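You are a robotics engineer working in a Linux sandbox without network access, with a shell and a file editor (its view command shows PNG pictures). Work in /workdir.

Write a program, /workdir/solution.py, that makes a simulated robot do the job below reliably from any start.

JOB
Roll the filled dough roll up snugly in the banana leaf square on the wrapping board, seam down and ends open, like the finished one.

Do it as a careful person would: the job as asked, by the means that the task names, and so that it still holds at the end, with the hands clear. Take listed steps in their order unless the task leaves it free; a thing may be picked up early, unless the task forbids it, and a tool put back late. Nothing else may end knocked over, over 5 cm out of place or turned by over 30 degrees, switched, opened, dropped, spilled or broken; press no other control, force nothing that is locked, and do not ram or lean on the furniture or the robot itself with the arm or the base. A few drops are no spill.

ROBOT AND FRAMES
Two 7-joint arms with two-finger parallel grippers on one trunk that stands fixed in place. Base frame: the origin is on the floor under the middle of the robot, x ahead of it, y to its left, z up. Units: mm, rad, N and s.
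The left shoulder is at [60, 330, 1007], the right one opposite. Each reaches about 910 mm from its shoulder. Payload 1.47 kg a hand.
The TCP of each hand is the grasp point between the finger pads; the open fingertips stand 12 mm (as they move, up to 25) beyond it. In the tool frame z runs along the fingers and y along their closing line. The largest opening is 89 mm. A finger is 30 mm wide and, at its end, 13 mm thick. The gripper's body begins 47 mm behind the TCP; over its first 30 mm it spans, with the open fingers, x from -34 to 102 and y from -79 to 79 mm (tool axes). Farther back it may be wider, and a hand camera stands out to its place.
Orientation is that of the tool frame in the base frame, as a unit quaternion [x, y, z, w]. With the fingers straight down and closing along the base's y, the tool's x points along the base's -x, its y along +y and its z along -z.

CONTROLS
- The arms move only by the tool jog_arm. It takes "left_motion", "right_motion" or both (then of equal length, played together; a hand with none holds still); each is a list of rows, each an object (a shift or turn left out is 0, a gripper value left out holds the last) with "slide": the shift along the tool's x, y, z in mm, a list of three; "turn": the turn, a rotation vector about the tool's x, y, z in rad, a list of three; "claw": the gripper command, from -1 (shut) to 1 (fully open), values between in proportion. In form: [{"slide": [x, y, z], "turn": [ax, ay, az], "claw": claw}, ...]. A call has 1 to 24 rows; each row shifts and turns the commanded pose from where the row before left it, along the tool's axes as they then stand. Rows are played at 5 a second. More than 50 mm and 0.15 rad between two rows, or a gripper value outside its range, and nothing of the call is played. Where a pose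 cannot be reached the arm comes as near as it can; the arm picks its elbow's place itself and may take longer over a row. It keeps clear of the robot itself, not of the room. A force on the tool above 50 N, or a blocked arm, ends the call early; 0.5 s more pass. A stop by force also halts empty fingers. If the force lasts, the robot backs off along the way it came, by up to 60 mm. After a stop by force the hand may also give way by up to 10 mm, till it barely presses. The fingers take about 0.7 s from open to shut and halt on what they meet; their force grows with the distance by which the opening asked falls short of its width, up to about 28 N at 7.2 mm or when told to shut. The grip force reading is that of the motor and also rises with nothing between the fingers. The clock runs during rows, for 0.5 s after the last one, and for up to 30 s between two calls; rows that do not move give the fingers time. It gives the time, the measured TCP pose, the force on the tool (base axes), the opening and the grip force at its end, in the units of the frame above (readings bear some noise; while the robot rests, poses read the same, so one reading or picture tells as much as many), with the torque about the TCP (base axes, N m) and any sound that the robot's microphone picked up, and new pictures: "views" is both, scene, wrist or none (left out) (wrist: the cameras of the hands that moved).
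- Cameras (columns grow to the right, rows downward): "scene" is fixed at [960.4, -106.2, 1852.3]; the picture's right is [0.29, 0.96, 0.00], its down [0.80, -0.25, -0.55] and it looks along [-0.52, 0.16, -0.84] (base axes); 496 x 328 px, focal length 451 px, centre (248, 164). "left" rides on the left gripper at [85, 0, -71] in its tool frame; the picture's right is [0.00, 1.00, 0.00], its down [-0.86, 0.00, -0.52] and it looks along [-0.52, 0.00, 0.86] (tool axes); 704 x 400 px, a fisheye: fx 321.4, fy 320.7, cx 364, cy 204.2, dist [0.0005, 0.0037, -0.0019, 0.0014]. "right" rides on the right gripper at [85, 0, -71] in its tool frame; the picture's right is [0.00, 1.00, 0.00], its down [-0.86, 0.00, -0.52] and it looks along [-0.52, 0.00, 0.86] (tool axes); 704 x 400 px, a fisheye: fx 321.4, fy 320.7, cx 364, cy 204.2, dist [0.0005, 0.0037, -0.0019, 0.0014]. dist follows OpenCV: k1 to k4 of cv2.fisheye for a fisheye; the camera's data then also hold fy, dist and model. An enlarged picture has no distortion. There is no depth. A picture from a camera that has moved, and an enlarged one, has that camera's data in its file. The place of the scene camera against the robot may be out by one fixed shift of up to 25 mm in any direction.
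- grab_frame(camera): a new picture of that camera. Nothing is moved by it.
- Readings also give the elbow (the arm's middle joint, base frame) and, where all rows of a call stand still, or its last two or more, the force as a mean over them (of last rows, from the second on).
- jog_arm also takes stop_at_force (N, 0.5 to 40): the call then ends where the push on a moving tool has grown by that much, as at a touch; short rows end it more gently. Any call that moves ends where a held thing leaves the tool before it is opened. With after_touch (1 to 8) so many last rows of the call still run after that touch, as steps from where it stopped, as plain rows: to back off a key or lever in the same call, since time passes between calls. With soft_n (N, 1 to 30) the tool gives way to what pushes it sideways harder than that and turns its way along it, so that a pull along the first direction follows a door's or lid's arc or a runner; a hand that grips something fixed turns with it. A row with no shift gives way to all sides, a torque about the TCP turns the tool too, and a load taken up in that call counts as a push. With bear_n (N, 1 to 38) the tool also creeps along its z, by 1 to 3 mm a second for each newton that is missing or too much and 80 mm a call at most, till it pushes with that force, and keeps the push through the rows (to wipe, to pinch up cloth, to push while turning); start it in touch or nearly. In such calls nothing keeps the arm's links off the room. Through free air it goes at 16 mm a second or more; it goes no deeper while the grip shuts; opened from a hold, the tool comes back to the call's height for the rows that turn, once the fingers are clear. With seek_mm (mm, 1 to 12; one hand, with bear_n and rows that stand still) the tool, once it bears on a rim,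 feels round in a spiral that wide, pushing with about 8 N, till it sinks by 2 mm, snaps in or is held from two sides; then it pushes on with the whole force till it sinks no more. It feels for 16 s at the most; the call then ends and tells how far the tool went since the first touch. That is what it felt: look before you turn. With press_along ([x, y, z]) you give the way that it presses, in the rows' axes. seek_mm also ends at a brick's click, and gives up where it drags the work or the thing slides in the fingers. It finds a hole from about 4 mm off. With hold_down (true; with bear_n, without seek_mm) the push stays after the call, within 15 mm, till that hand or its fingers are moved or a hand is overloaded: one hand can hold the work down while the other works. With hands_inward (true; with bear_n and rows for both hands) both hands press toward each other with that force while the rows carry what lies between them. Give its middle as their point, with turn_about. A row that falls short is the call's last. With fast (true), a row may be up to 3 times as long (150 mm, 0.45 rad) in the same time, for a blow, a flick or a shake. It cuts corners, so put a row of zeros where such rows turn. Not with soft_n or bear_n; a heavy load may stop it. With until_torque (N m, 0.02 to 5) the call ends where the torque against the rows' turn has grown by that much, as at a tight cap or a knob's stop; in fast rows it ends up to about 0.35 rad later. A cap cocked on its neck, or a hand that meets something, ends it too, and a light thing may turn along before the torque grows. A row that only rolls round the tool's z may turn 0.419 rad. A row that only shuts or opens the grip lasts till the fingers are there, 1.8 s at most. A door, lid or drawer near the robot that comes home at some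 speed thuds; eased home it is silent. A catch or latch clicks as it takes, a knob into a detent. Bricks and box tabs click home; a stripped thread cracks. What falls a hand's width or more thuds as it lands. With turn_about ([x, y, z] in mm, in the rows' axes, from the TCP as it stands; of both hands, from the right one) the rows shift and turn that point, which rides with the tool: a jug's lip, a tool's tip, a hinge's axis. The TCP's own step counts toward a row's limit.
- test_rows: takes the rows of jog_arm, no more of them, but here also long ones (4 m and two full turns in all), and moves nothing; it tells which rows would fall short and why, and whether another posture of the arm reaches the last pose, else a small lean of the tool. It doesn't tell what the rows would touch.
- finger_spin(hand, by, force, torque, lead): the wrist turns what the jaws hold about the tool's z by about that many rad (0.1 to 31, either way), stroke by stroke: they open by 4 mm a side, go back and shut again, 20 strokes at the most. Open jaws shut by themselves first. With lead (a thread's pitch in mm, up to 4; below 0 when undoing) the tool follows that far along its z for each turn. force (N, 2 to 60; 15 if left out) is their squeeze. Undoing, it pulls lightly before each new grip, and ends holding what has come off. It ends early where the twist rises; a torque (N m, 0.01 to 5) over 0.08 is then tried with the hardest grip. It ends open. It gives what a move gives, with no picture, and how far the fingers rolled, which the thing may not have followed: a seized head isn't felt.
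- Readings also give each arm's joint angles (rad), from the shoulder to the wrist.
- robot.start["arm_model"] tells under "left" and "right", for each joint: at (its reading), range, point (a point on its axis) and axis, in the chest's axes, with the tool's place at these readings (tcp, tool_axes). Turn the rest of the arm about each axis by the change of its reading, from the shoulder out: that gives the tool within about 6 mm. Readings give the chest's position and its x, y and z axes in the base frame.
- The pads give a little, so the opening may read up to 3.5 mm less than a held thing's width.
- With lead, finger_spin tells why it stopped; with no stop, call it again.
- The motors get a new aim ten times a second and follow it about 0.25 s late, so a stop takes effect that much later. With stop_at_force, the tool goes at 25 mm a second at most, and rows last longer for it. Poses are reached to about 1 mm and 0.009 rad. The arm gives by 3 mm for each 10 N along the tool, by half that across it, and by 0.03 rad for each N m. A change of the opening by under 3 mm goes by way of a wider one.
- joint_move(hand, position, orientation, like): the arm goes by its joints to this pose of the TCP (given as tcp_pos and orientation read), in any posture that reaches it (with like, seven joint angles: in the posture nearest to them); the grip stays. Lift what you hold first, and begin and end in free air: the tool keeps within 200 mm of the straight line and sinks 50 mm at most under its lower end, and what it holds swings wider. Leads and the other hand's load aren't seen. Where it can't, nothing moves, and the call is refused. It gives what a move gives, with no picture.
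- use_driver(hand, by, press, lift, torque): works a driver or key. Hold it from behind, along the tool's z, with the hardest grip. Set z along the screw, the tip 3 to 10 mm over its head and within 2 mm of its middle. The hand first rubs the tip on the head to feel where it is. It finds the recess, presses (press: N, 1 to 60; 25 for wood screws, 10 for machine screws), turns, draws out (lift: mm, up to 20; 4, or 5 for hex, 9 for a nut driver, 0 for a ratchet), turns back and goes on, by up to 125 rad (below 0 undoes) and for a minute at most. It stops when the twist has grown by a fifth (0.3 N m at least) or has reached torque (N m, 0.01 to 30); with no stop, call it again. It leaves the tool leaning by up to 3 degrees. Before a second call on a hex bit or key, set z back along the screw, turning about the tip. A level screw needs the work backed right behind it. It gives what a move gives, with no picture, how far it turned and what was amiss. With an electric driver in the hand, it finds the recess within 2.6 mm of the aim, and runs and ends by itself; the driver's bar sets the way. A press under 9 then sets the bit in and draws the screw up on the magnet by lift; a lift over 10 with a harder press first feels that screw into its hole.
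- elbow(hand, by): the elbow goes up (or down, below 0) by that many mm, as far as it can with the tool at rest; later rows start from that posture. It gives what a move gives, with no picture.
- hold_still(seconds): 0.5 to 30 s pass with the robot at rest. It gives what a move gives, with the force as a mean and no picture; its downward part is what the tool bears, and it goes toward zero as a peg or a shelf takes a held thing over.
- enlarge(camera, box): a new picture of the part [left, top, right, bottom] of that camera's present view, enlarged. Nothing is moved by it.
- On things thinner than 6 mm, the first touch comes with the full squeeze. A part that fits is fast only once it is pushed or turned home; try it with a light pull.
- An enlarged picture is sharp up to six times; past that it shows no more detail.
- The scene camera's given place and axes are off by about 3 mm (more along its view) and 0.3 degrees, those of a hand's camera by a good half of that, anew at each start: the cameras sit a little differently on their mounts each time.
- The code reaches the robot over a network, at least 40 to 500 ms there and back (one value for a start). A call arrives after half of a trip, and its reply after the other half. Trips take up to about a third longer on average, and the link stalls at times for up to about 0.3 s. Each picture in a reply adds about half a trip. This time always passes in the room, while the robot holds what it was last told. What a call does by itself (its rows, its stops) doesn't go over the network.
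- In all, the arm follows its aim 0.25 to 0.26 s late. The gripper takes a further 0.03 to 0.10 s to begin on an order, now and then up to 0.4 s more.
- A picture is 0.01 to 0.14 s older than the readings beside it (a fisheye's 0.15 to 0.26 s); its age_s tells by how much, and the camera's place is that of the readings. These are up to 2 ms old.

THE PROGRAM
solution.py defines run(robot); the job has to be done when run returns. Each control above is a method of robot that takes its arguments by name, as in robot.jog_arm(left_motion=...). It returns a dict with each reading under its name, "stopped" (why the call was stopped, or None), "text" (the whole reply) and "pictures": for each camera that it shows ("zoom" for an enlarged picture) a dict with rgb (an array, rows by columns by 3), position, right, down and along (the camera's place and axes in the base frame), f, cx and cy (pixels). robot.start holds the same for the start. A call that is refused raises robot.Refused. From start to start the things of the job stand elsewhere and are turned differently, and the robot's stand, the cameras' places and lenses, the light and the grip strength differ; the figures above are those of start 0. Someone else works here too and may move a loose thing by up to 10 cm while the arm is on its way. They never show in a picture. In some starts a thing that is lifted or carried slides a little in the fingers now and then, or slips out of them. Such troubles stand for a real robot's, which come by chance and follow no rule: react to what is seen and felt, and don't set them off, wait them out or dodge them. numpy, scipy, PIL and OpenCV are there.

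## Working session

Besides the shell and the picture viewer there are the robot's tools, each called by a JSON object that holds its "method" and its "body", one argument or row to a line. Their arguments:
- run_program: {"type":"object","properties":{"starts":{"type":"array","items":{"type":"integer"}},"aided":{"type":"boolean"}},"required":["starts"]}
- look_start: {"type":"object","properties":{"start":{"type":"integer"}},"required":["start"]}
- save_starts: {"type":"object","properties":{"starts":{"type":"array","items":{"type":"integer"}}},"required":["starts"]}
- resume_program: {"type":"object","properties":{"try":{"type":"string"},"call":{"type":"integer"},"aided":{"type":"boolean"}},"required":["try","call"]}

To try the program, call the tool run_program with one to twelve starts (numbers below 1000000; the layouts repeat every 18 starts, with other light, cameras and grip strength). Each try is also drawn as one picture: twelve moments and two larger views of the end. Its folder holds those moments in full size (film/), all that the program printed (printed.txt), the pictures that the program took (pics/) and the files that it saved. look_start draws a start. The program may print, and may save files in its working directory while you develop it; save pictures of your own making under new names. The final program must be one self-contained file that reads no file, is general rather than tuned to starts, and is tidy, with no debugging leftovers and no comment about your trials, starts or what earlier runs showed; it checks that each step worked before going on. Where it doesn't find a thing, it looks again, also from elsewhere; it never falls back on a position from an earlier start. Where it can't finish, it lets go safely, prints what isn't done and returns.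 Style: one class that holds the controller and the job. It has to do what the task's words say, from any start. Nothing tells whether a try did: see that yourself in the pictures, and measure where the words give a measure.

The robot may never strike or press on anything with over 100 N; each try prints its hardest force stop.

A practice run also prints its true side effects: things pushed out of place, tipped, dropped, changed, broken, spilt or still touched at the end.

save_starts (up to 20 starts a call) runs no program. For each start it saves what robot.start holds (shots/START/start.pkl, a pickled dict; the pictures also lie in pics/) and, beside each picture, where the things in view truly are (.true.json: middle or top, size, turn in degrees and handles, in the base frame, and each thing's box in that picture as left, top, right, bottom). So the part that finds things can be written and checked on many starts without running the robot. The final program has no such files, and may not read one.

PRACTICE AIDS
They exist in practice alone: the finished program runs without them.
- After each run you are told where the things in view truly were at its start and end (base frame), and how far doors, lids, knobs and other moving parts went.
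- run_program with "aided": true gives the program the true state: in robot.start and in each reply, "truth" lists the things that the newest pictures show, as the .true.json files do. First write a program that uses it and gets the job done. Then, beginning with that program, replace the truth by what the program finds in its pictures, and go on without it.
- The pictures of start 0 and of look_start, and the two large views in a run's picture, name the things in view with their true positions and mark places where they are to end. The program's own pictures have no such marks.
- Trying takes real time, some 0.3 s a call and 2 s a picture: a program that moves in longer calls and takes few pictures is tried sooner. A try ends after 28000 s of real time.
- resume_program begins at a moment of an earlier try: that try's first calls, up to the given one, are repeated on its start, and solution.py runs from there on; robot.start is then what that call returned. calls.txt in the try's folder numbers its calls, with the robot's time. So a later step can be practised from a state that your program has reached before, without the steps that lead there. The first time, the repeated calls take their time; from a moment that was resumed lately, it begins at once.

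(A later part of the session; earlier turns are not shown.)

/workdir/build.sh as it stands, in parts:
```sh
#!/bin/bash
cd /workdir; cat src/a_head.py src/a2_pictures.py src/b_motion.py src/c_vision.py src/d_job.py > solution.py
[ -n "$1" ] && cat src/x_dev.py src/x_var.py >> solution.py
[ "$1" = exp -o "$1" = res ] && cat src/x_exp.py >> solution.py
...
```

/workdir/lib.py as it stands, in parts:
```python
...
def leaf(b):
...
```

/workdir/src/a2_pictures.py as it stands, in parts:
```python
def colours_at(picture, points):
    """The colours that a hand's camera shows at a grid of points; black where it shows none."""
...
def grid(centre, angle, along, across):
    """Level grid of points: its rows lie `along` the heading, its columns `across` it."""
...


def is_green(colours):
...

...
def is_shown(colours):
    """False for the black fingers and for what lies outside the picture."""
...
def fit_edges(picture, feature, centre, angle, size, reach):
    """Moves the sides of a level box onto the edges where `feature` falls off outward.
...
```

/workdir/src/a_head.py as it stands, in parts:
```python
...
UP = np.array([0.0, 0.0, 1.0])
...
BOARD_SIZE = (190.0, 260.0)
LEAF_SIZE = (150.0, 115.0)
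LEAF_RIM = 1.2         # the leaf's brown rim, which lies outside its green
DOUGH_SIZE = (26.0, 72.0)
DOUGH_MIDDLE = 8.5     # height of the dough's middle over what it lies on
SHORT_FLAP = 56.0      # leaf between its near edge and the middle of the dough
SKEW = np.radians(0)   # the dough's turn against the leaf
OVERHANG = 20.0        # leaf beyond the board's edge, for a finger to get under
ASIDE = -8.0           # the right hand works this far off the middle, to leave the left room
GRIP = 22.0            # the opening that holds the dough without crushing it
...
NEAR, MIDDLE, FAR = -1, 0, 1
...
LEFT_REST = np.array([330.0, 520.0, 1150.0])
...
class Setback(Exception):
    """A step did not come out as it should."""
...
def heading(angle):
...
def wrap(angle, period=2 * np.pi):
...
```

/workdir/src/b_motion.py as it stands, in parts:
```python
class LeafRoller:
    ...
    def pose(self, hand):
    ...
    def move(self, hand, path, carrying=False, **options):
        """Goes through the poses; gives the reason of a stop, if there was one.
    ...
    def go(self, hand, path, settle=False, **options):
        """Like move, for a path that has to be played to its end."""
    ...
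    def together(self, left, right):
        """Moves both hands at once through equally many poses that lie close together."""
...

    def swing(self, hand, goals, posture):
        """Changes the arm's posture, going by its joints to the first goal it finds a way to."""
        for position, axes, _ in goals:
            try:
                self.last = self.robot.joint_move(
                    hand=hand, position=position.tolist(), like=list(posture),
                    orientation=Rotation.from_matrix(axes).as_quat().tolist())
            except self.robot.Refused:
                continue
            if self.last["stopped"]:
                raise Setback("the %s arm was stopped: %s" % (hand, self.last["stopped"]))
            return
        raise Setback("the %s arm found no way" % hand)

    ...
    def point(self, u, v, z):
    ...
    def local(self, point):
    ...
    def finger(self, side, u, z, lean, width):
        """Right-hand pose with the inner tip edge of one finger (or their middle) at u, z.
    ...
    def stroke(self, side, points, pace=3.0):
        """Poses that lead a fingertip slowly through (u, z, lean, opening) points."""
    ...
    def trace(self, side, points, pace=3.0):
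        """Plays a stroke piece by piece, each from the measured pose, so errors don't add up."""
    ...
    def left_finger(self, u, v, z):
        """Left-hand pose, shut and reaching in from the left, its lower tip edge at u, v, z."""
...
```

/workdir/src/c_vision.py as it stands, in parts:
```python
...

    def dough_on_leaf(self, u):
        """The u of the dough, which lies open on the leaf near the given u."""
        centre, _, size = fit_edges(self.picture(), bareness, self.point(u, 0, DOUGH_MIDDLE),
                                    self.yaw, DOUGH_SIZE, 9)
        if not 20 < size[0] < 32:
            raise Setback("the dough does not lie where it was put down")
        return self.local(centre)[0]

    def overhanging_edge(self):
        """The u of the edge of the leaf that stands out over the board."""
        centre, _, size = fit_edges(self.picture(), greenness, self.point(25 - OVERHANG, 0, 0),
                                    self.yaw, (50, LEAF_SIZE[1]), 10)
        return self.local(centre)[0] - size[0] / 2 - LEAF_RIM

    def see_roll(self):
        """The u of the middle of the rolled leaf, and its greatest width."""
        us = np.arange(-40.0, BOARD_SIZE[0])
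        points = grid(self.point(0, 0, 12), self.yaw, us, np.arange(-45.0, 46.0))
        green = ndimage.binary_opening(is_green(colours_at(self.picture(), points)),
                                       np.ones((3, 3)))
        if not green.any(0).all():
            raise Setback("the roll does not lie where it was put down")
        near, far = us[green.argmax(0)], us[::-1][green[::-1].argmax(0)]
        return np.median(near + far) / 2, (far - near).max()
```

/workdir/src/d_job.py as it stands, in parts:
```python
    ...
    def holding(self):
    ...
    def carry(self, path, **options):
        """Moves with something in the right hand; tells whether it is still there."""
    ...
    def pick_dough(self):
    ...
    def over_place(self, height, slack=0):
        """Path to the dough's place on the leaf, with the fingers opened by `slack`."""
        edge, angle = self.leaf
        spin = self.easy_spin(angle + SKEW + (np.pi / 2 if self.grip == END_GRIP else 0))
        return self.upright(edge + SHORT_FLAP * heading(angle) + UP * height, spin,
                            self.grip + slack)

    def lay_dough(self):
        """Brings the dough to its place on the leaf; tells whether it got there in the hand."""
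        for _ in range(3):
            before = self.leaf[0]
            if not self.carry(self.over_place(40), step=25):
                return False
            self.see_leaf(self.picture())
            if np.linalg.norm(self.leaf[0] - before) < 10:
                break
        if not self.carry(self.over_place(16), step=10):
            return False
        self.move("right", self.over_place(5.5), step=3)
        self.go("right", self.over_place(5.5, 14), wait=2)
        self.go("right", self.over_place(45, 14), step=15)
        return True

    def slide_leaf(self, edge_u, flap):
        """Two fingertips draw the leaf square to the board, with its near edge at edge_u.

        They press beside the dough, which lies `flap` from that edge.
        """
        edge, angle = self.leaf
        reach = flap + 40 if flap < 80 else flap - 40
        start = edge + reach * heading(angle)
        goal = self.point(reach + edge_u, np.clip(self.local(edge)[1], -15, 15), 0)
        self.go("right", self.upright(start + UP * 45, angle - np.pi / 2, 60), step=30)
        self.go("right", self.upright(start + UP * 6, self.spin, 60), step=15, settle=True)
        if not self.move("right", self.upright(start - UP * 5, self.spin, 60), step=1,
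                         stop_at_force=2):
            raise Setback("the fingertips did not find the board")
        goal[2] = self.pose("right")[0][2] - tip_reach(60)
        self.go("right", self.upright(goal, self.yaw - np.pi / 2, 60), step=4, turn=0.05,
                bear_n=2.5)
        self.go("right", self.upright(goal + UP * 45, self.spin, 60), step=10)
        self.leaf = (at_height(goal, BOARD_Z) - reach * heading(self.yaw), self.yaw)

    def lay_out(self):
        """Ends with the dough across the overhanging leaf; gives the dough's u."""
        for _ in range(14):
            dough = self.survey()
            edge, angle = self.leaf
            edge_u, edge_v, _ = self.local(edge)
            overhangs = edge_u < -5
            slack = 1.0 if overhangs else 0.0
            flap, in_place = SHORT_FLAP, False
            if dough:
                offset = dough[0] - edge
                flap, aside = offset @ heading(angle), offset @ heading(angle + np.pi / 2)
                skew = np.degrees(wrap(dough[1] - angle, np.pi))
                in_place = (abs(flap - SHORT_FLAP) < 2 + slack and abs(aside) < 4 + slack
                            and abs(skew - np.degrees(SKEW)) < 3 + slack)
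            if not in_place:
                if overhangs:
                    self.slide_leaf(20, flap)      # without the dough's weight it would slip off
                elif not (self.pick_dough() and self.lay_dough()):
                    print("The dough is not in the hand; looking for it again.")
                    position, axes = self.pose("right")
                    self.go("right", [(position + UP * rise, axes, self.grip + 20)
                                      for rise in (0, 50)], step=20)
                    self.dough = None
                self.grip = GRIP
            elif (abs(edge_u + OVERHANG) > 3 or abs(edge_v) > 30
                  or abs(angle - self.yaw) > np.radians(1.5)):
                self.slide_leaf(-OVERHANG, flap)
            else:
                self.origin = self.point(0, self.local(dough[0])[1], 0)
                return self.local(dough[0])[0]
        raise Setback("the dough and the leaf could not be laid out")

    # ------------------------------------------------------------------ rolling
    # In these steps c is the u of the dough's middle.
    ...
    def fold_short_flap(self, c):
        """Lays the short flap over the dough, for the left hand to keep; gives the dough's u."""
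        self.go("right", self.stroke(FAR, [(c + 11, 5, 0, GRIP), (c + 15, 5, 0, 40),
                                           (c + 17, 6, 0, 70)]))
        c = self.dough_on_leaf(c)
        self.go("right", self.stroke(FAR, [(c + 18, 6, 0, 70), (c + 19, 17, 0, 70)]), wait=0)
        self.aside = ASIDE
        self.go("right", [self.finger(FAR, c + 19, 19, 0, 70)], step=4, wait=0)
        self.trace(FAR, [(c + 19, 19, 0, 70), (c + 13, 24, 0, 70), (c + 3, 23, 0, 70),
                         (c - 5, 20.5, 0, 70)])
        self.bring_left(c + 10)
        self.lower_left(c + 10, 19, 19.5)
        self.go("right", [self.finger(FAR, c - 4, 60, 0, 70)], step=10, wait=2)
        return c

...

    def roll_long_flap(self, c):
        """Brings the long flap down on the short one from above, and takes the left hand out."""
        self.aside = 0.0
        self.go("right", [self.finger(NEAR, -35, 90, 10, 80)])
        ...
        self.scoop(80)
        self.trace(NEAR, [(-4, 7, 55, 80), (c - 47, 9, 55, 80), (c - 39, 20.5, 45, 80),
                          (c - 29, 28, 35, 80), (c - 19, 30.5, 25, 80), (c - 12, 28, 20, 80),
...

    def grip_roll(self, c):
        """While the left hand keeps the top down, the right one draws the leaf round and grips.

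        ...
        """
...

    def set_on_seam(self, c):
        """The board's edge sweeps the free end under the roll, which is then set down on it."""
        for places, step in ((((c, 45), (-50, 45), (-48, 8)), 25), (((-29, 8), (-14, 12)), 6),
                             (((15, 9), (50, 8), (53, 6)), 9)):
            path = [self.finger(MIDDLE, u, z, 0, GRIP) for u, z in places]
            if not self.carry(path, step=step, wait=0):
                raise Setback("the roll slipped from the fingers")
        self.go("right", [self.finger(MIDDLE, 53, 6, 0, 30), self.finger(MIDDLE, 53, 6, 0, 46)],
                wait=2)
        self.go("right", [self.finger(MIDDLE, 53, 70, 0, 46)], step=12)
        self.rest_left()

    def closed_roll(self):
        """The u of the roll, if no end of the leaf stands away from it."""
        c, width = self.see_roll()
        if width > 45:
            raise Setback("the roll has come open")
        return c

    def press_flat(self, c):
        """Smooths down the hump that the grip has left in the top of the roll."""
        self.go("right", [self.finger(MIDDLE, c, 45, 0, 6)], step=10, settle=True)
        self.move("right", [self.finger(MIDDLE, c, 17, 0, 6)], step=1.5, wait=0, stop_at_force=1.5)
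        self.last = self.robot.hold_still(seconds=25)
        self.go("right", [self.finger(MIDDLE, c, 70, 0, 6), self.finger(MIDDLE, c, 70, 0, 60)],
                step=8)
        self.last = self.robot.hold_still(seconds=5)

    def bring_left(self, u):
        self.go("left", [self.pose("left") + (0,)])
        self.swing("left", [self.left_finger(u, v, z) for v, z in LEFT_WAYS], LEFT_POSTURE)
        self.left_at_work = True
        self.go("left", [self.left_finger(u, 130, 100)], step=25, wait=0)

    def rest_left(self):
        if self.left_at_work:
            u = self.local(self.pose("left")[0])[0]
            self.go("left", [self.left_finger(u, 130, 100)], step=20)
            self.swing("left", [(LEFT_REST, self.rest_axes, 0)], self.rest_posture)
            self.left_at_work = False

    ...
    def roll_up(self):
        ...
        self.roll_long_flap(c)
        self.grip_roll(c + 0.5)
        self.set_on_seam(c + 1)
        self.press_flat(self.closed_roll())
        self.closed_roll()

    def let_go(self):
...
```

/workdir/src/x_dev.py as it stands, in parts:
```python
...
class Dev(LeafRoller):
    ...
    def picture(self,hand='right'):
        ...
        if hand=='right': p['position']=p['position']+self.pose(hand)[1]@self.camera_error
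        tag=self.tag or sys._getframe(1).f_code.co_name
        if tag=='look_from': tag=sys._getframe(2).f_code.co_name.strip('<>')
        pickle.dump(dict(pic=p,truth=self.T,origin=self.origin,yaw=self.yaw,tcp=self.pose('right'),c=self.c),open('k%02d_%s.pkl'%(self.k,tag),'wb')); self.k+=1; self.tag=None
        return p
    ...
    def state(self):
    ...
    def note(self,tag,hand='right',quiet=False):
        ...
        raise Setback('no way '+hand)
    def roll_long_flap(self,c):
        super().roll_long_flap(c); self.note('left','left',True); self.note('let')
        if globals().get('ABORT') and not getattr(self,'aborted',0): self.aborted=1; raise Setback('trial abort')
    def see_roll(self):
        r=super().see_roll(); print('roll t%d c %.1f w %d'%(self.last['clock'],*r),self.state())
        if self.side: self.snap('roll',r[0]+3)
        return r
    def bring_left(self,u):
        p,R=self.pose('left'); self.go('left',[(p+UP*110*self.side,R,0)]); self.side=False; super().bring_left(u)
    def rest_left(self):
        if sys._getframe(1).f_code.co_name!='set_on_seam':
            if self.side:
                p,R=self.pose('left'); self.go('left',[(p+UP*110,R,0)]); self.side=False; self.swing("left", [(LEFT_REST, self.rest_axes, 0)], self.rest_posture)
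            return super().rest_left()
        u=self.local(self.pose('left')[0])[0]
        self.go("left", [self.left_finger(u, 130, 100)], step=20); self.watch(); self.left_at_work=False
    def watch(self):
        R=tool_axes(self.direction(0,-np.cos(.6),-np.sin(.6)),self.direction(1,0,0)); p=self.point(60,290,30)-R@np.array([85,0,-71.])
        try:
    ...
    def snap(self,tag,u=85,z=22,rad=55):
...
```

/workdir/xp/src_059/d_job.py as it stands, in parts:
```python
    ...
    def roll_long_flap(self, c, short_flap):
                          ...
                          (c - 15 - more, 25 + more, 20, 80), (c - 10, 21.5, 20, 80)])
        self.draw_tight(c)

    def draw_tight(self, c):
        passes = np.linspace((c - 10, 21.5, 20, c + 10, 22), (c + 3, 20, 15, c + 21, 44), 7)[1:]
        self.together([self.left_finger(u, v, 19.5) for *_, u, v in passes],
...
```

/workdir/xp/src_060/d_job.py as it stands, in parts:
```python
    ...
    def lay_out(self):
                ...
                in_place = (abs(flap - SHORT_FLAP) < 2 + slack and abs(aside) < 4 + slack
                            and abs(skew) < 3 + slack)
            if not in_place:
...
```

```bash
cd /workdir && python3 - <<'EOF'
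def sub(f,a,b):
    s=open(f).read(); assert s.count(a)==1,(f,a,s.count(a)); open(f,'w').write(s.replace(a,b))
def cut(f,a,b,new):
    s=open(f).read(); i=s.index(a); j=s.index(b,i) if b else len(s); open(f,'w').write(s[:i]+new+s[j:])
H,B,C,D='src/a_head.py','src/b_motion.py','src/c_vision.py','src/d_job.py'
sub(H,"SKEW = np.radians(0)   # the dough's turn against the leaf\n","")
sub(H,"ASIDE = -8.0 ","SEAM_U = 53.0          # where the finished roll is set down\nASIDE = -8.0 ")
sub(D,"angle + SKEW + (","angle + (")
sub(D,"abs(skew - np.degrees(SKEW))","abs(skew)")
cut(C,"    def dough_on_leaf",None,'''    def dough_on_leaf(self, u):
        """The u of the dough, which lies open near the given u, the long flap overhanging."""
        picture = self.picture()
        centre, angle, size = fit_edges(picture, greenness, self.point(30 - OVERHANG, 0, 0),
                                        self.yaw, (60, LEAF_SIZE[1]), 10)
        edge_u = self.local(centre)[0] - size[0] / 2 - LEAF_RIM
        if abs(angle - self.yaw) > np.radians(8) or abs(edge_u + OVERHANG) > 10:
            raise Setback("the leaf has not turned with the dough")
        centre, _, size = fit_edges(picture, bareness, self.point(u, 0, DOUGH_MIDDLE), self.yaw,
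                                    DOUGH_SIZE, 9)
        if not 20 < size[0] < 32:
            raise Setback("the dough does not lie where it was put down")
        return self.local(centre)[0]

    def leaf_share(self, picture, us, vs, z):
        """How much of a level patch of the board's frame shows leaf."""
        colours = colours_at(picture, grid(self.point(0, 0, z), self.yaw, np.arange(*us),
                                           np.arange(*vs)))
        return (is_green(colours) & is_shown(colours)).sum() / max(is_shown(colours).sum(), 1)

    def see_roll(self):
        """The u of the near and of the far side of the rolled leaf, where it is widest."""
        us = np.arange(-40.0, BOARD_SIZE[0])
        points = grid(self.point(0, 0, 12), self.yaw, us, np.arange(-40.0, 41.0))
        green = ndimage.binary_opening(is_green(colours_at(self.picture(), points)),
                                       np.ones((3, 3)))
        if not green.any(0).all():
            raise Setback("the roll does not lie where it was put down")
        return us[green.any(1)][[0, -1]]

''')
sub(D,'''        self.move("right", self.over_place(5.5), step=3)
        self.go("right", self.over_place(5.5, 14), wait=2)
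''','''        self.move("right", self.over_place(8), step=3)     # pressed on the leaf, it would shift it
        self.go("right", self.over_place(8, 14), wait=2)
''')
cut(D,"    def slide_leaf","        start = edge + reach",'''    def slide_leaf(self, edge_u, flap):
        """Two fingertips draw the leaf square to the board, with its near edge at edge_u.

        They press beside the dough, which lies `flap` from that edge.
        """
        edge, angle = self.leaf
        least = 15 - min(edge_u, self.local(edge)[0])
        reach = next(reach for reach in (20, 40, 60, 96, 130)
                     if reach > least and abs(reach - flap) > 33)
''')
cut(D,"    def lay_out","    # ------------------------------------------------------------------ rolling",'''    def lay_out(self):
        """Ends with the dough across the overhanging leaf; gives the dough's u."""
        for _ in range(14):
            dough = self.survey()
            edge, angle = self.leaf
            edge_u, edge_v, _ = self.local(edge)
            askew = np.degrees(abs(angle - self.yaw))
            overhangs = edge_u < -5
            slack = 1.0 if overhangs else 0.0
            flap, in_place = np.inf, False
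            if dough:
                offset = dough[0] - edge
                flap, aside = offset @ heading(angle), offset @ heading(angle + np.pi / 2)
                skew = np.degrees(wrap(dough[1] - angle, np.pi))
                in_place = (abs(flap - SHORT_FLAP) < 2 + slack and abs(aside) < 4 + slack
                            and abs(skew) < 3 + slack)
            if edge_u > 38 or abs(edge_v) > 45 or askew > 15 or overhangs and not in_place:
                self.slide_leaf(20, flap)
            elif not in_place:
                self.fetch_dough()
            elif abs(edge_u + OVERHANG) > 3 or abs(edge_v) > 30 or askew > 1.5:
                self.slide_leaf(-OVERHANG, flap)
            else:
                self.origin = self.point(0, self.local(dough[0])[1], 0)
                return self.local(dough[0])[0]
        raise Setback("the dough and the leaf could not be laid out")

''')
sub(D,"    def slide_leaf",'''    def fetch_dough(self):
        if not (self.pick_dough() and self.lay_dough()):
            print("The dough is not in the hand; looking for it again.")
            position, axes = self.pose("right")
            self.go("right", [(position + UP * rise, axes, self.grip + 20) for rise in (0, 50)],
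                    step=20)
            self.dough = None
        self.grip = GRIP

    def slide_leaf''')
sub(D,'''(c + 13, 24, 0, 70), (c + 3, 23, 0, 70),
                         (c - 5, 20.5, 0, 70)])''','''(c + 13, 25, 0, 70), (c + 3, 24, 0, 70),
                         (c - 5, 22, 0, 70)])''')
sub(D,'''        self.lower_left(c + 10, 19, 19.5)
        self.go("right", [self.finger(FAR, c - 4, 60, 0, 70)], step=10, wait=2)
''','''        self.lower_left(c + 10, 19, 20)
        self.go("right", [self.finger(FAR, c - 4, 60, 0, 70)], step=10, wait=2)
        if self.leaf_share(self.picture(), (c - 2, c + 10), (-32, 0), 22) < 0.3:
            raise Setback("the short flap does not lie on the dough")
''')
cut(D,"        self.trace(NEAR, [(-4, 7, 55, 80), (c - 47","    def set_on_seam",'''        self.trace(NEAR, [(-4, 7, 55, 80), (c - 50, 9, 55, 80), (c - 43, 22, 45, 80),
                          (c - 32, 32, 35, 80), (c - 20, 36, 25, 80), (c - 11, 32, 20, 80),
                          (c - 6, 23, 18, 80)])
        lefts = np.linspace((c + 10, 19, 20), (c + 12, 64, 21), 7)[1:]
        rights = np.linspace((c - 6, 23, 18, 80), (c - 5, 22.5, 15, 80), 7)[1:]
        self.together([self.left_finger(*left) for left in lefts],
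                      [self.finger(NEAR, *right) for right in rights])
        self.go("left", [self.left_finger(c + 25, 95, 50)], step=20)

    def draw_tight(self, c):
        """Strokes the long flap over the top and leaves the left hand keeping it there."""
        self.trace(NEAR, [(c - 5, 22.5, 15, 80), (c + 8, 22, 15, 80), (c + 13, 20, 15, 80)])
        picture = self.picture()
        if (self.leaf_share(picture, (0, c - 35), (-55, -20), 0) > 0.2
                or self.leaf_share(picture, (c + 15, c + 30), (-50, -20), 12) < 0.5):
            raise Setback("the long flap has not come over the dough")
        self.go("left", [self.left_finger(c, 80, 60)], step=20, wait=0)
        self.lower_left(c, 27, 19.5)

    def grip_roll(self, c):
        """While the left hand keeps the top down, the right one draws the leaf round and grips.

        The fingers close leaning and then come upright, which winds the slack out of the roll.
        """
        self.go("right", [self.finger(NEAR, c + 7, 45, 15, 80),
                          self.finger(NEAR, c - 33, 36, 22, 58)], step=10)
        self.go("right", [self.finger(NEAR, c - 33, 12, 22, 58)], step=6, settle=True)
        closed = (c - 16.5, 6, 22, 33)
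        self.move("right", self.stroke(NEAR, [(c - 33, 12, 22, 58), (c - 32, 6, 22, 58),
                                              (c - 24, 6, 22, 45), closed, closed]))
        self.move("right", self.stroke(NEAR, [closed, (c - 16.5, 6, 0, 33)], pace=2))
        for widths in ((27, GRIP), (40, 40, 40, 33, 27, GRIP), (46, 46, 46, 36, 29, GRIP)):
            self.move("right", [self.finger(MIDDLE, c, 6, 0, width) for width in widths], wait=2)
            if self.holding() and self.last["right_grip_width"] > GRIP + 3:
                break      # any narrower, and the dough has tipped inside the leaf
        if not self.holding():
            raise Setback("the fingers missed the roll")
        self.go("left", [self.left_finger(c, 30, 24), self.left_finger(c, 130, 100)], step=45,
                wait=0)

''')
cut(D,"    def set_on_seam","    def bring_left",'''    def set_on_seam(self, c):
        """The board's edge sweeps the free end under the roll, which is then set down on it."""
        for places, step in ((((c, 45), (-50, 45), (-48, 8)), 25), (((-29, 8), (-14, 12)), 6),
                             (((15, 9), (SEAM_U - 3, 8), (SEAM_U, 6.5)), 9)):
            path = [self.finger(MIDDLE, u, z, 0, GRIP) for u, z in places]
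            if not self.carry(path, step=step, wait=0):
                raise Setback("the roll slipped from the fingers")
        self.last = self.robot.hold_still(seconds=15)       # the leaf takes a set
        self.go("right", [self.finger(MIDDLE, SEAM_U, 6.5, 0, width) for width in (30, 46)], wait=2)
        self.go("right", [self.finger(MIDDLE, SEAM_U, 70, 0, 46)], step=12)

    def seam_holds(self):
        """Tells whether the free end has stayed under the roll."""
        near, far = self.see_roll()
        if near < SEAM_U - 34:
            raise Setback("the roll has come open")
        return far - near < 42 or far < SEAM_U + 21

    def press_flat(self):
        """Smooths down the hump that the grip has left in the top of the roll."""
        c = SEAM_U - 1.5
        self.go("right", [self.finger(MIDDLE, c, 45, 0, 6)], step=10, settle=True)
        self.move("right", [self.finger(MIDDLE, c, 21.5, 0, 6)], step=1.5, wait=0,
                  stop_at_force=1.5)
        self.last = self.robot.hold_still(seconds=25)
        self.go("right", [self.finger(MIDDLE, c, 70, 0, 6), self.finger(MIDDLE, c, 70, 0, 60)],
                step=8)
        self.last = self.robot.hold_still(seconds=5)

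    def close_roll(self, c):
        """Turns the free end under, and does so again if it springs out."""
        for _ in range(3):
            self.grip_roll(c)
            self.set_on_seam(c)
            if self.seam_holds():
                self.press_flat()
                if self.seam_holds():
                    return
            print("The free end has sprung out; turning it under again.")
            c = SEAM_U - 1
            self.lower_left(c, 27, 19.5)
        raise Setback("the free end does not stay under the roll")

''')
sub(D,'''        self.grip_roll(c + 0.5)
        self.set_on_seam(c + 1)
        self.press_flat(self.closed_roll())
        self.closed_roll()
''','''        self.draw_tight(c)
        self.close_roll(c + 1)
        self.rest_left()
''')
X='src/x_dev.py'
cut(X,"    def grip_roll","    def swing",'''    def grip_roll(self,c): super().grip_roll(c); print('   w',self.last['right_grip_width'],self.last['right_gripper_force']); self.note('grip')
    def fold_short_flap(self,c):
        r=super().fold_short_flap(c); self.c=r; print('overh t%d c %.1f'%(self.last['clock'],r),self.state()); return r
''')
cut(X,"    def roll_long_flap","    def watch",'''    def roll_long_flap(self,c):
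        super().roll_long_flap(c); self.note('left2','left',True); self.note('down',quiet=True)
    def lower_left(self,u,v,z):
        if sys._getframe(1).f_code.co_name=='close_roll' and self.side: self.unwatch(); self.bring_left(u)
        super().lower_left(u,v,z)
    def see_roll(self):
        if not self.side and self.left_at_work: self.watch(); self.left_at_work=False
        r=super().see_roll(); print('roll t%d %d..%d'%(self.last['clock'],*r),self.state())
        if self.side: self.snap('roll',r.mean()+3)
        return r
    def unwatch(self):
        p,R=self.pose('left'); self.go('left',[(p+UP*110,R,0)]); self.side=False; self.swing("left", [(LEFT_REST, self.rest_axes, 0)], self.rest_posture)
    def bring_left(self,u):
        if self.side: self.unwatch()
        super().bring_left(u)
''')
s=open(X).read().replace("tag=self.tag or sys._getframe(1).f_code.co_name\n","tag=self.tag or sys._getframe(1).f_code.co_name\n        tag={'fold_short_flap':'overh','draw_tight':'let'}.get(tag,tag)\n"); open(X,'w').write(s)
EOF
cat > src/x_exp.py <<'EOF'
class Dev(Dev):
    def draw_tight(self, c):
        path=[]
        for s in np.linspace(0,1,8)[1:]:
            self.aside=SIDE*s; u=c-5+18*s; z=np.interp(u-c,[-5,8,13],[22.5,22,20])
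            p,R,w=self.finger(NEAR,u,z,15,80); Q=Rotation.from_rotvec(UP*np.radians(YAW)*s).as_matrix(); t=self.point(u,self.aside,z)
            path.append((t+Q@(p-t),Q@R,w))
        self.go('right',path,wait=2); self.aside=0.
        self.note('left3','left',True); self.note('let')
        self.go("left", [self.left_finger(c, 80, 60)], step=20, wait=0)
        self.lower_left(c-DRAG, 27, 19.5+.5*(DRAG>0))
        if DRAG: self.go('left',[self.left_finger(c+1,27,19.5)],step=2); self.note('drag')
    def dough_on_leaf(self,u):
        if globals().get('ABORT') and not getattr(self,'ab',0): self.ab=1; raise Setback('trial')
        return super().dough_on_leaf(u)
    def seam_holds(self):
        r=super().seam_holds()
        if globals().get('AGAIN') and not getattr(self,'ag',0): self.ag=1; return False
        return r
    def survey(self): return LeafRoller.survey(self)
EOF
cat > src/x_var.py <<'EOF'
F1=dict(SIDE=-8,YAW=0,DRAG=0); F2=dict(SIDE=0,YAW=0,DRAG=8); F3=dict(SIDE=-4,YAW=-12,DRAG=0)
VARIANTS={0:F1,6:F1,10:F1,17:dict(F1,ABORT=1), 12:F2,15:F2,5:F2,3:dict(F2,AGAIN=1), 4:F3,11:F3,9:F3,2:F3,-1:F1}
EOF
./build.sh exp
```

```text
(no output)
```

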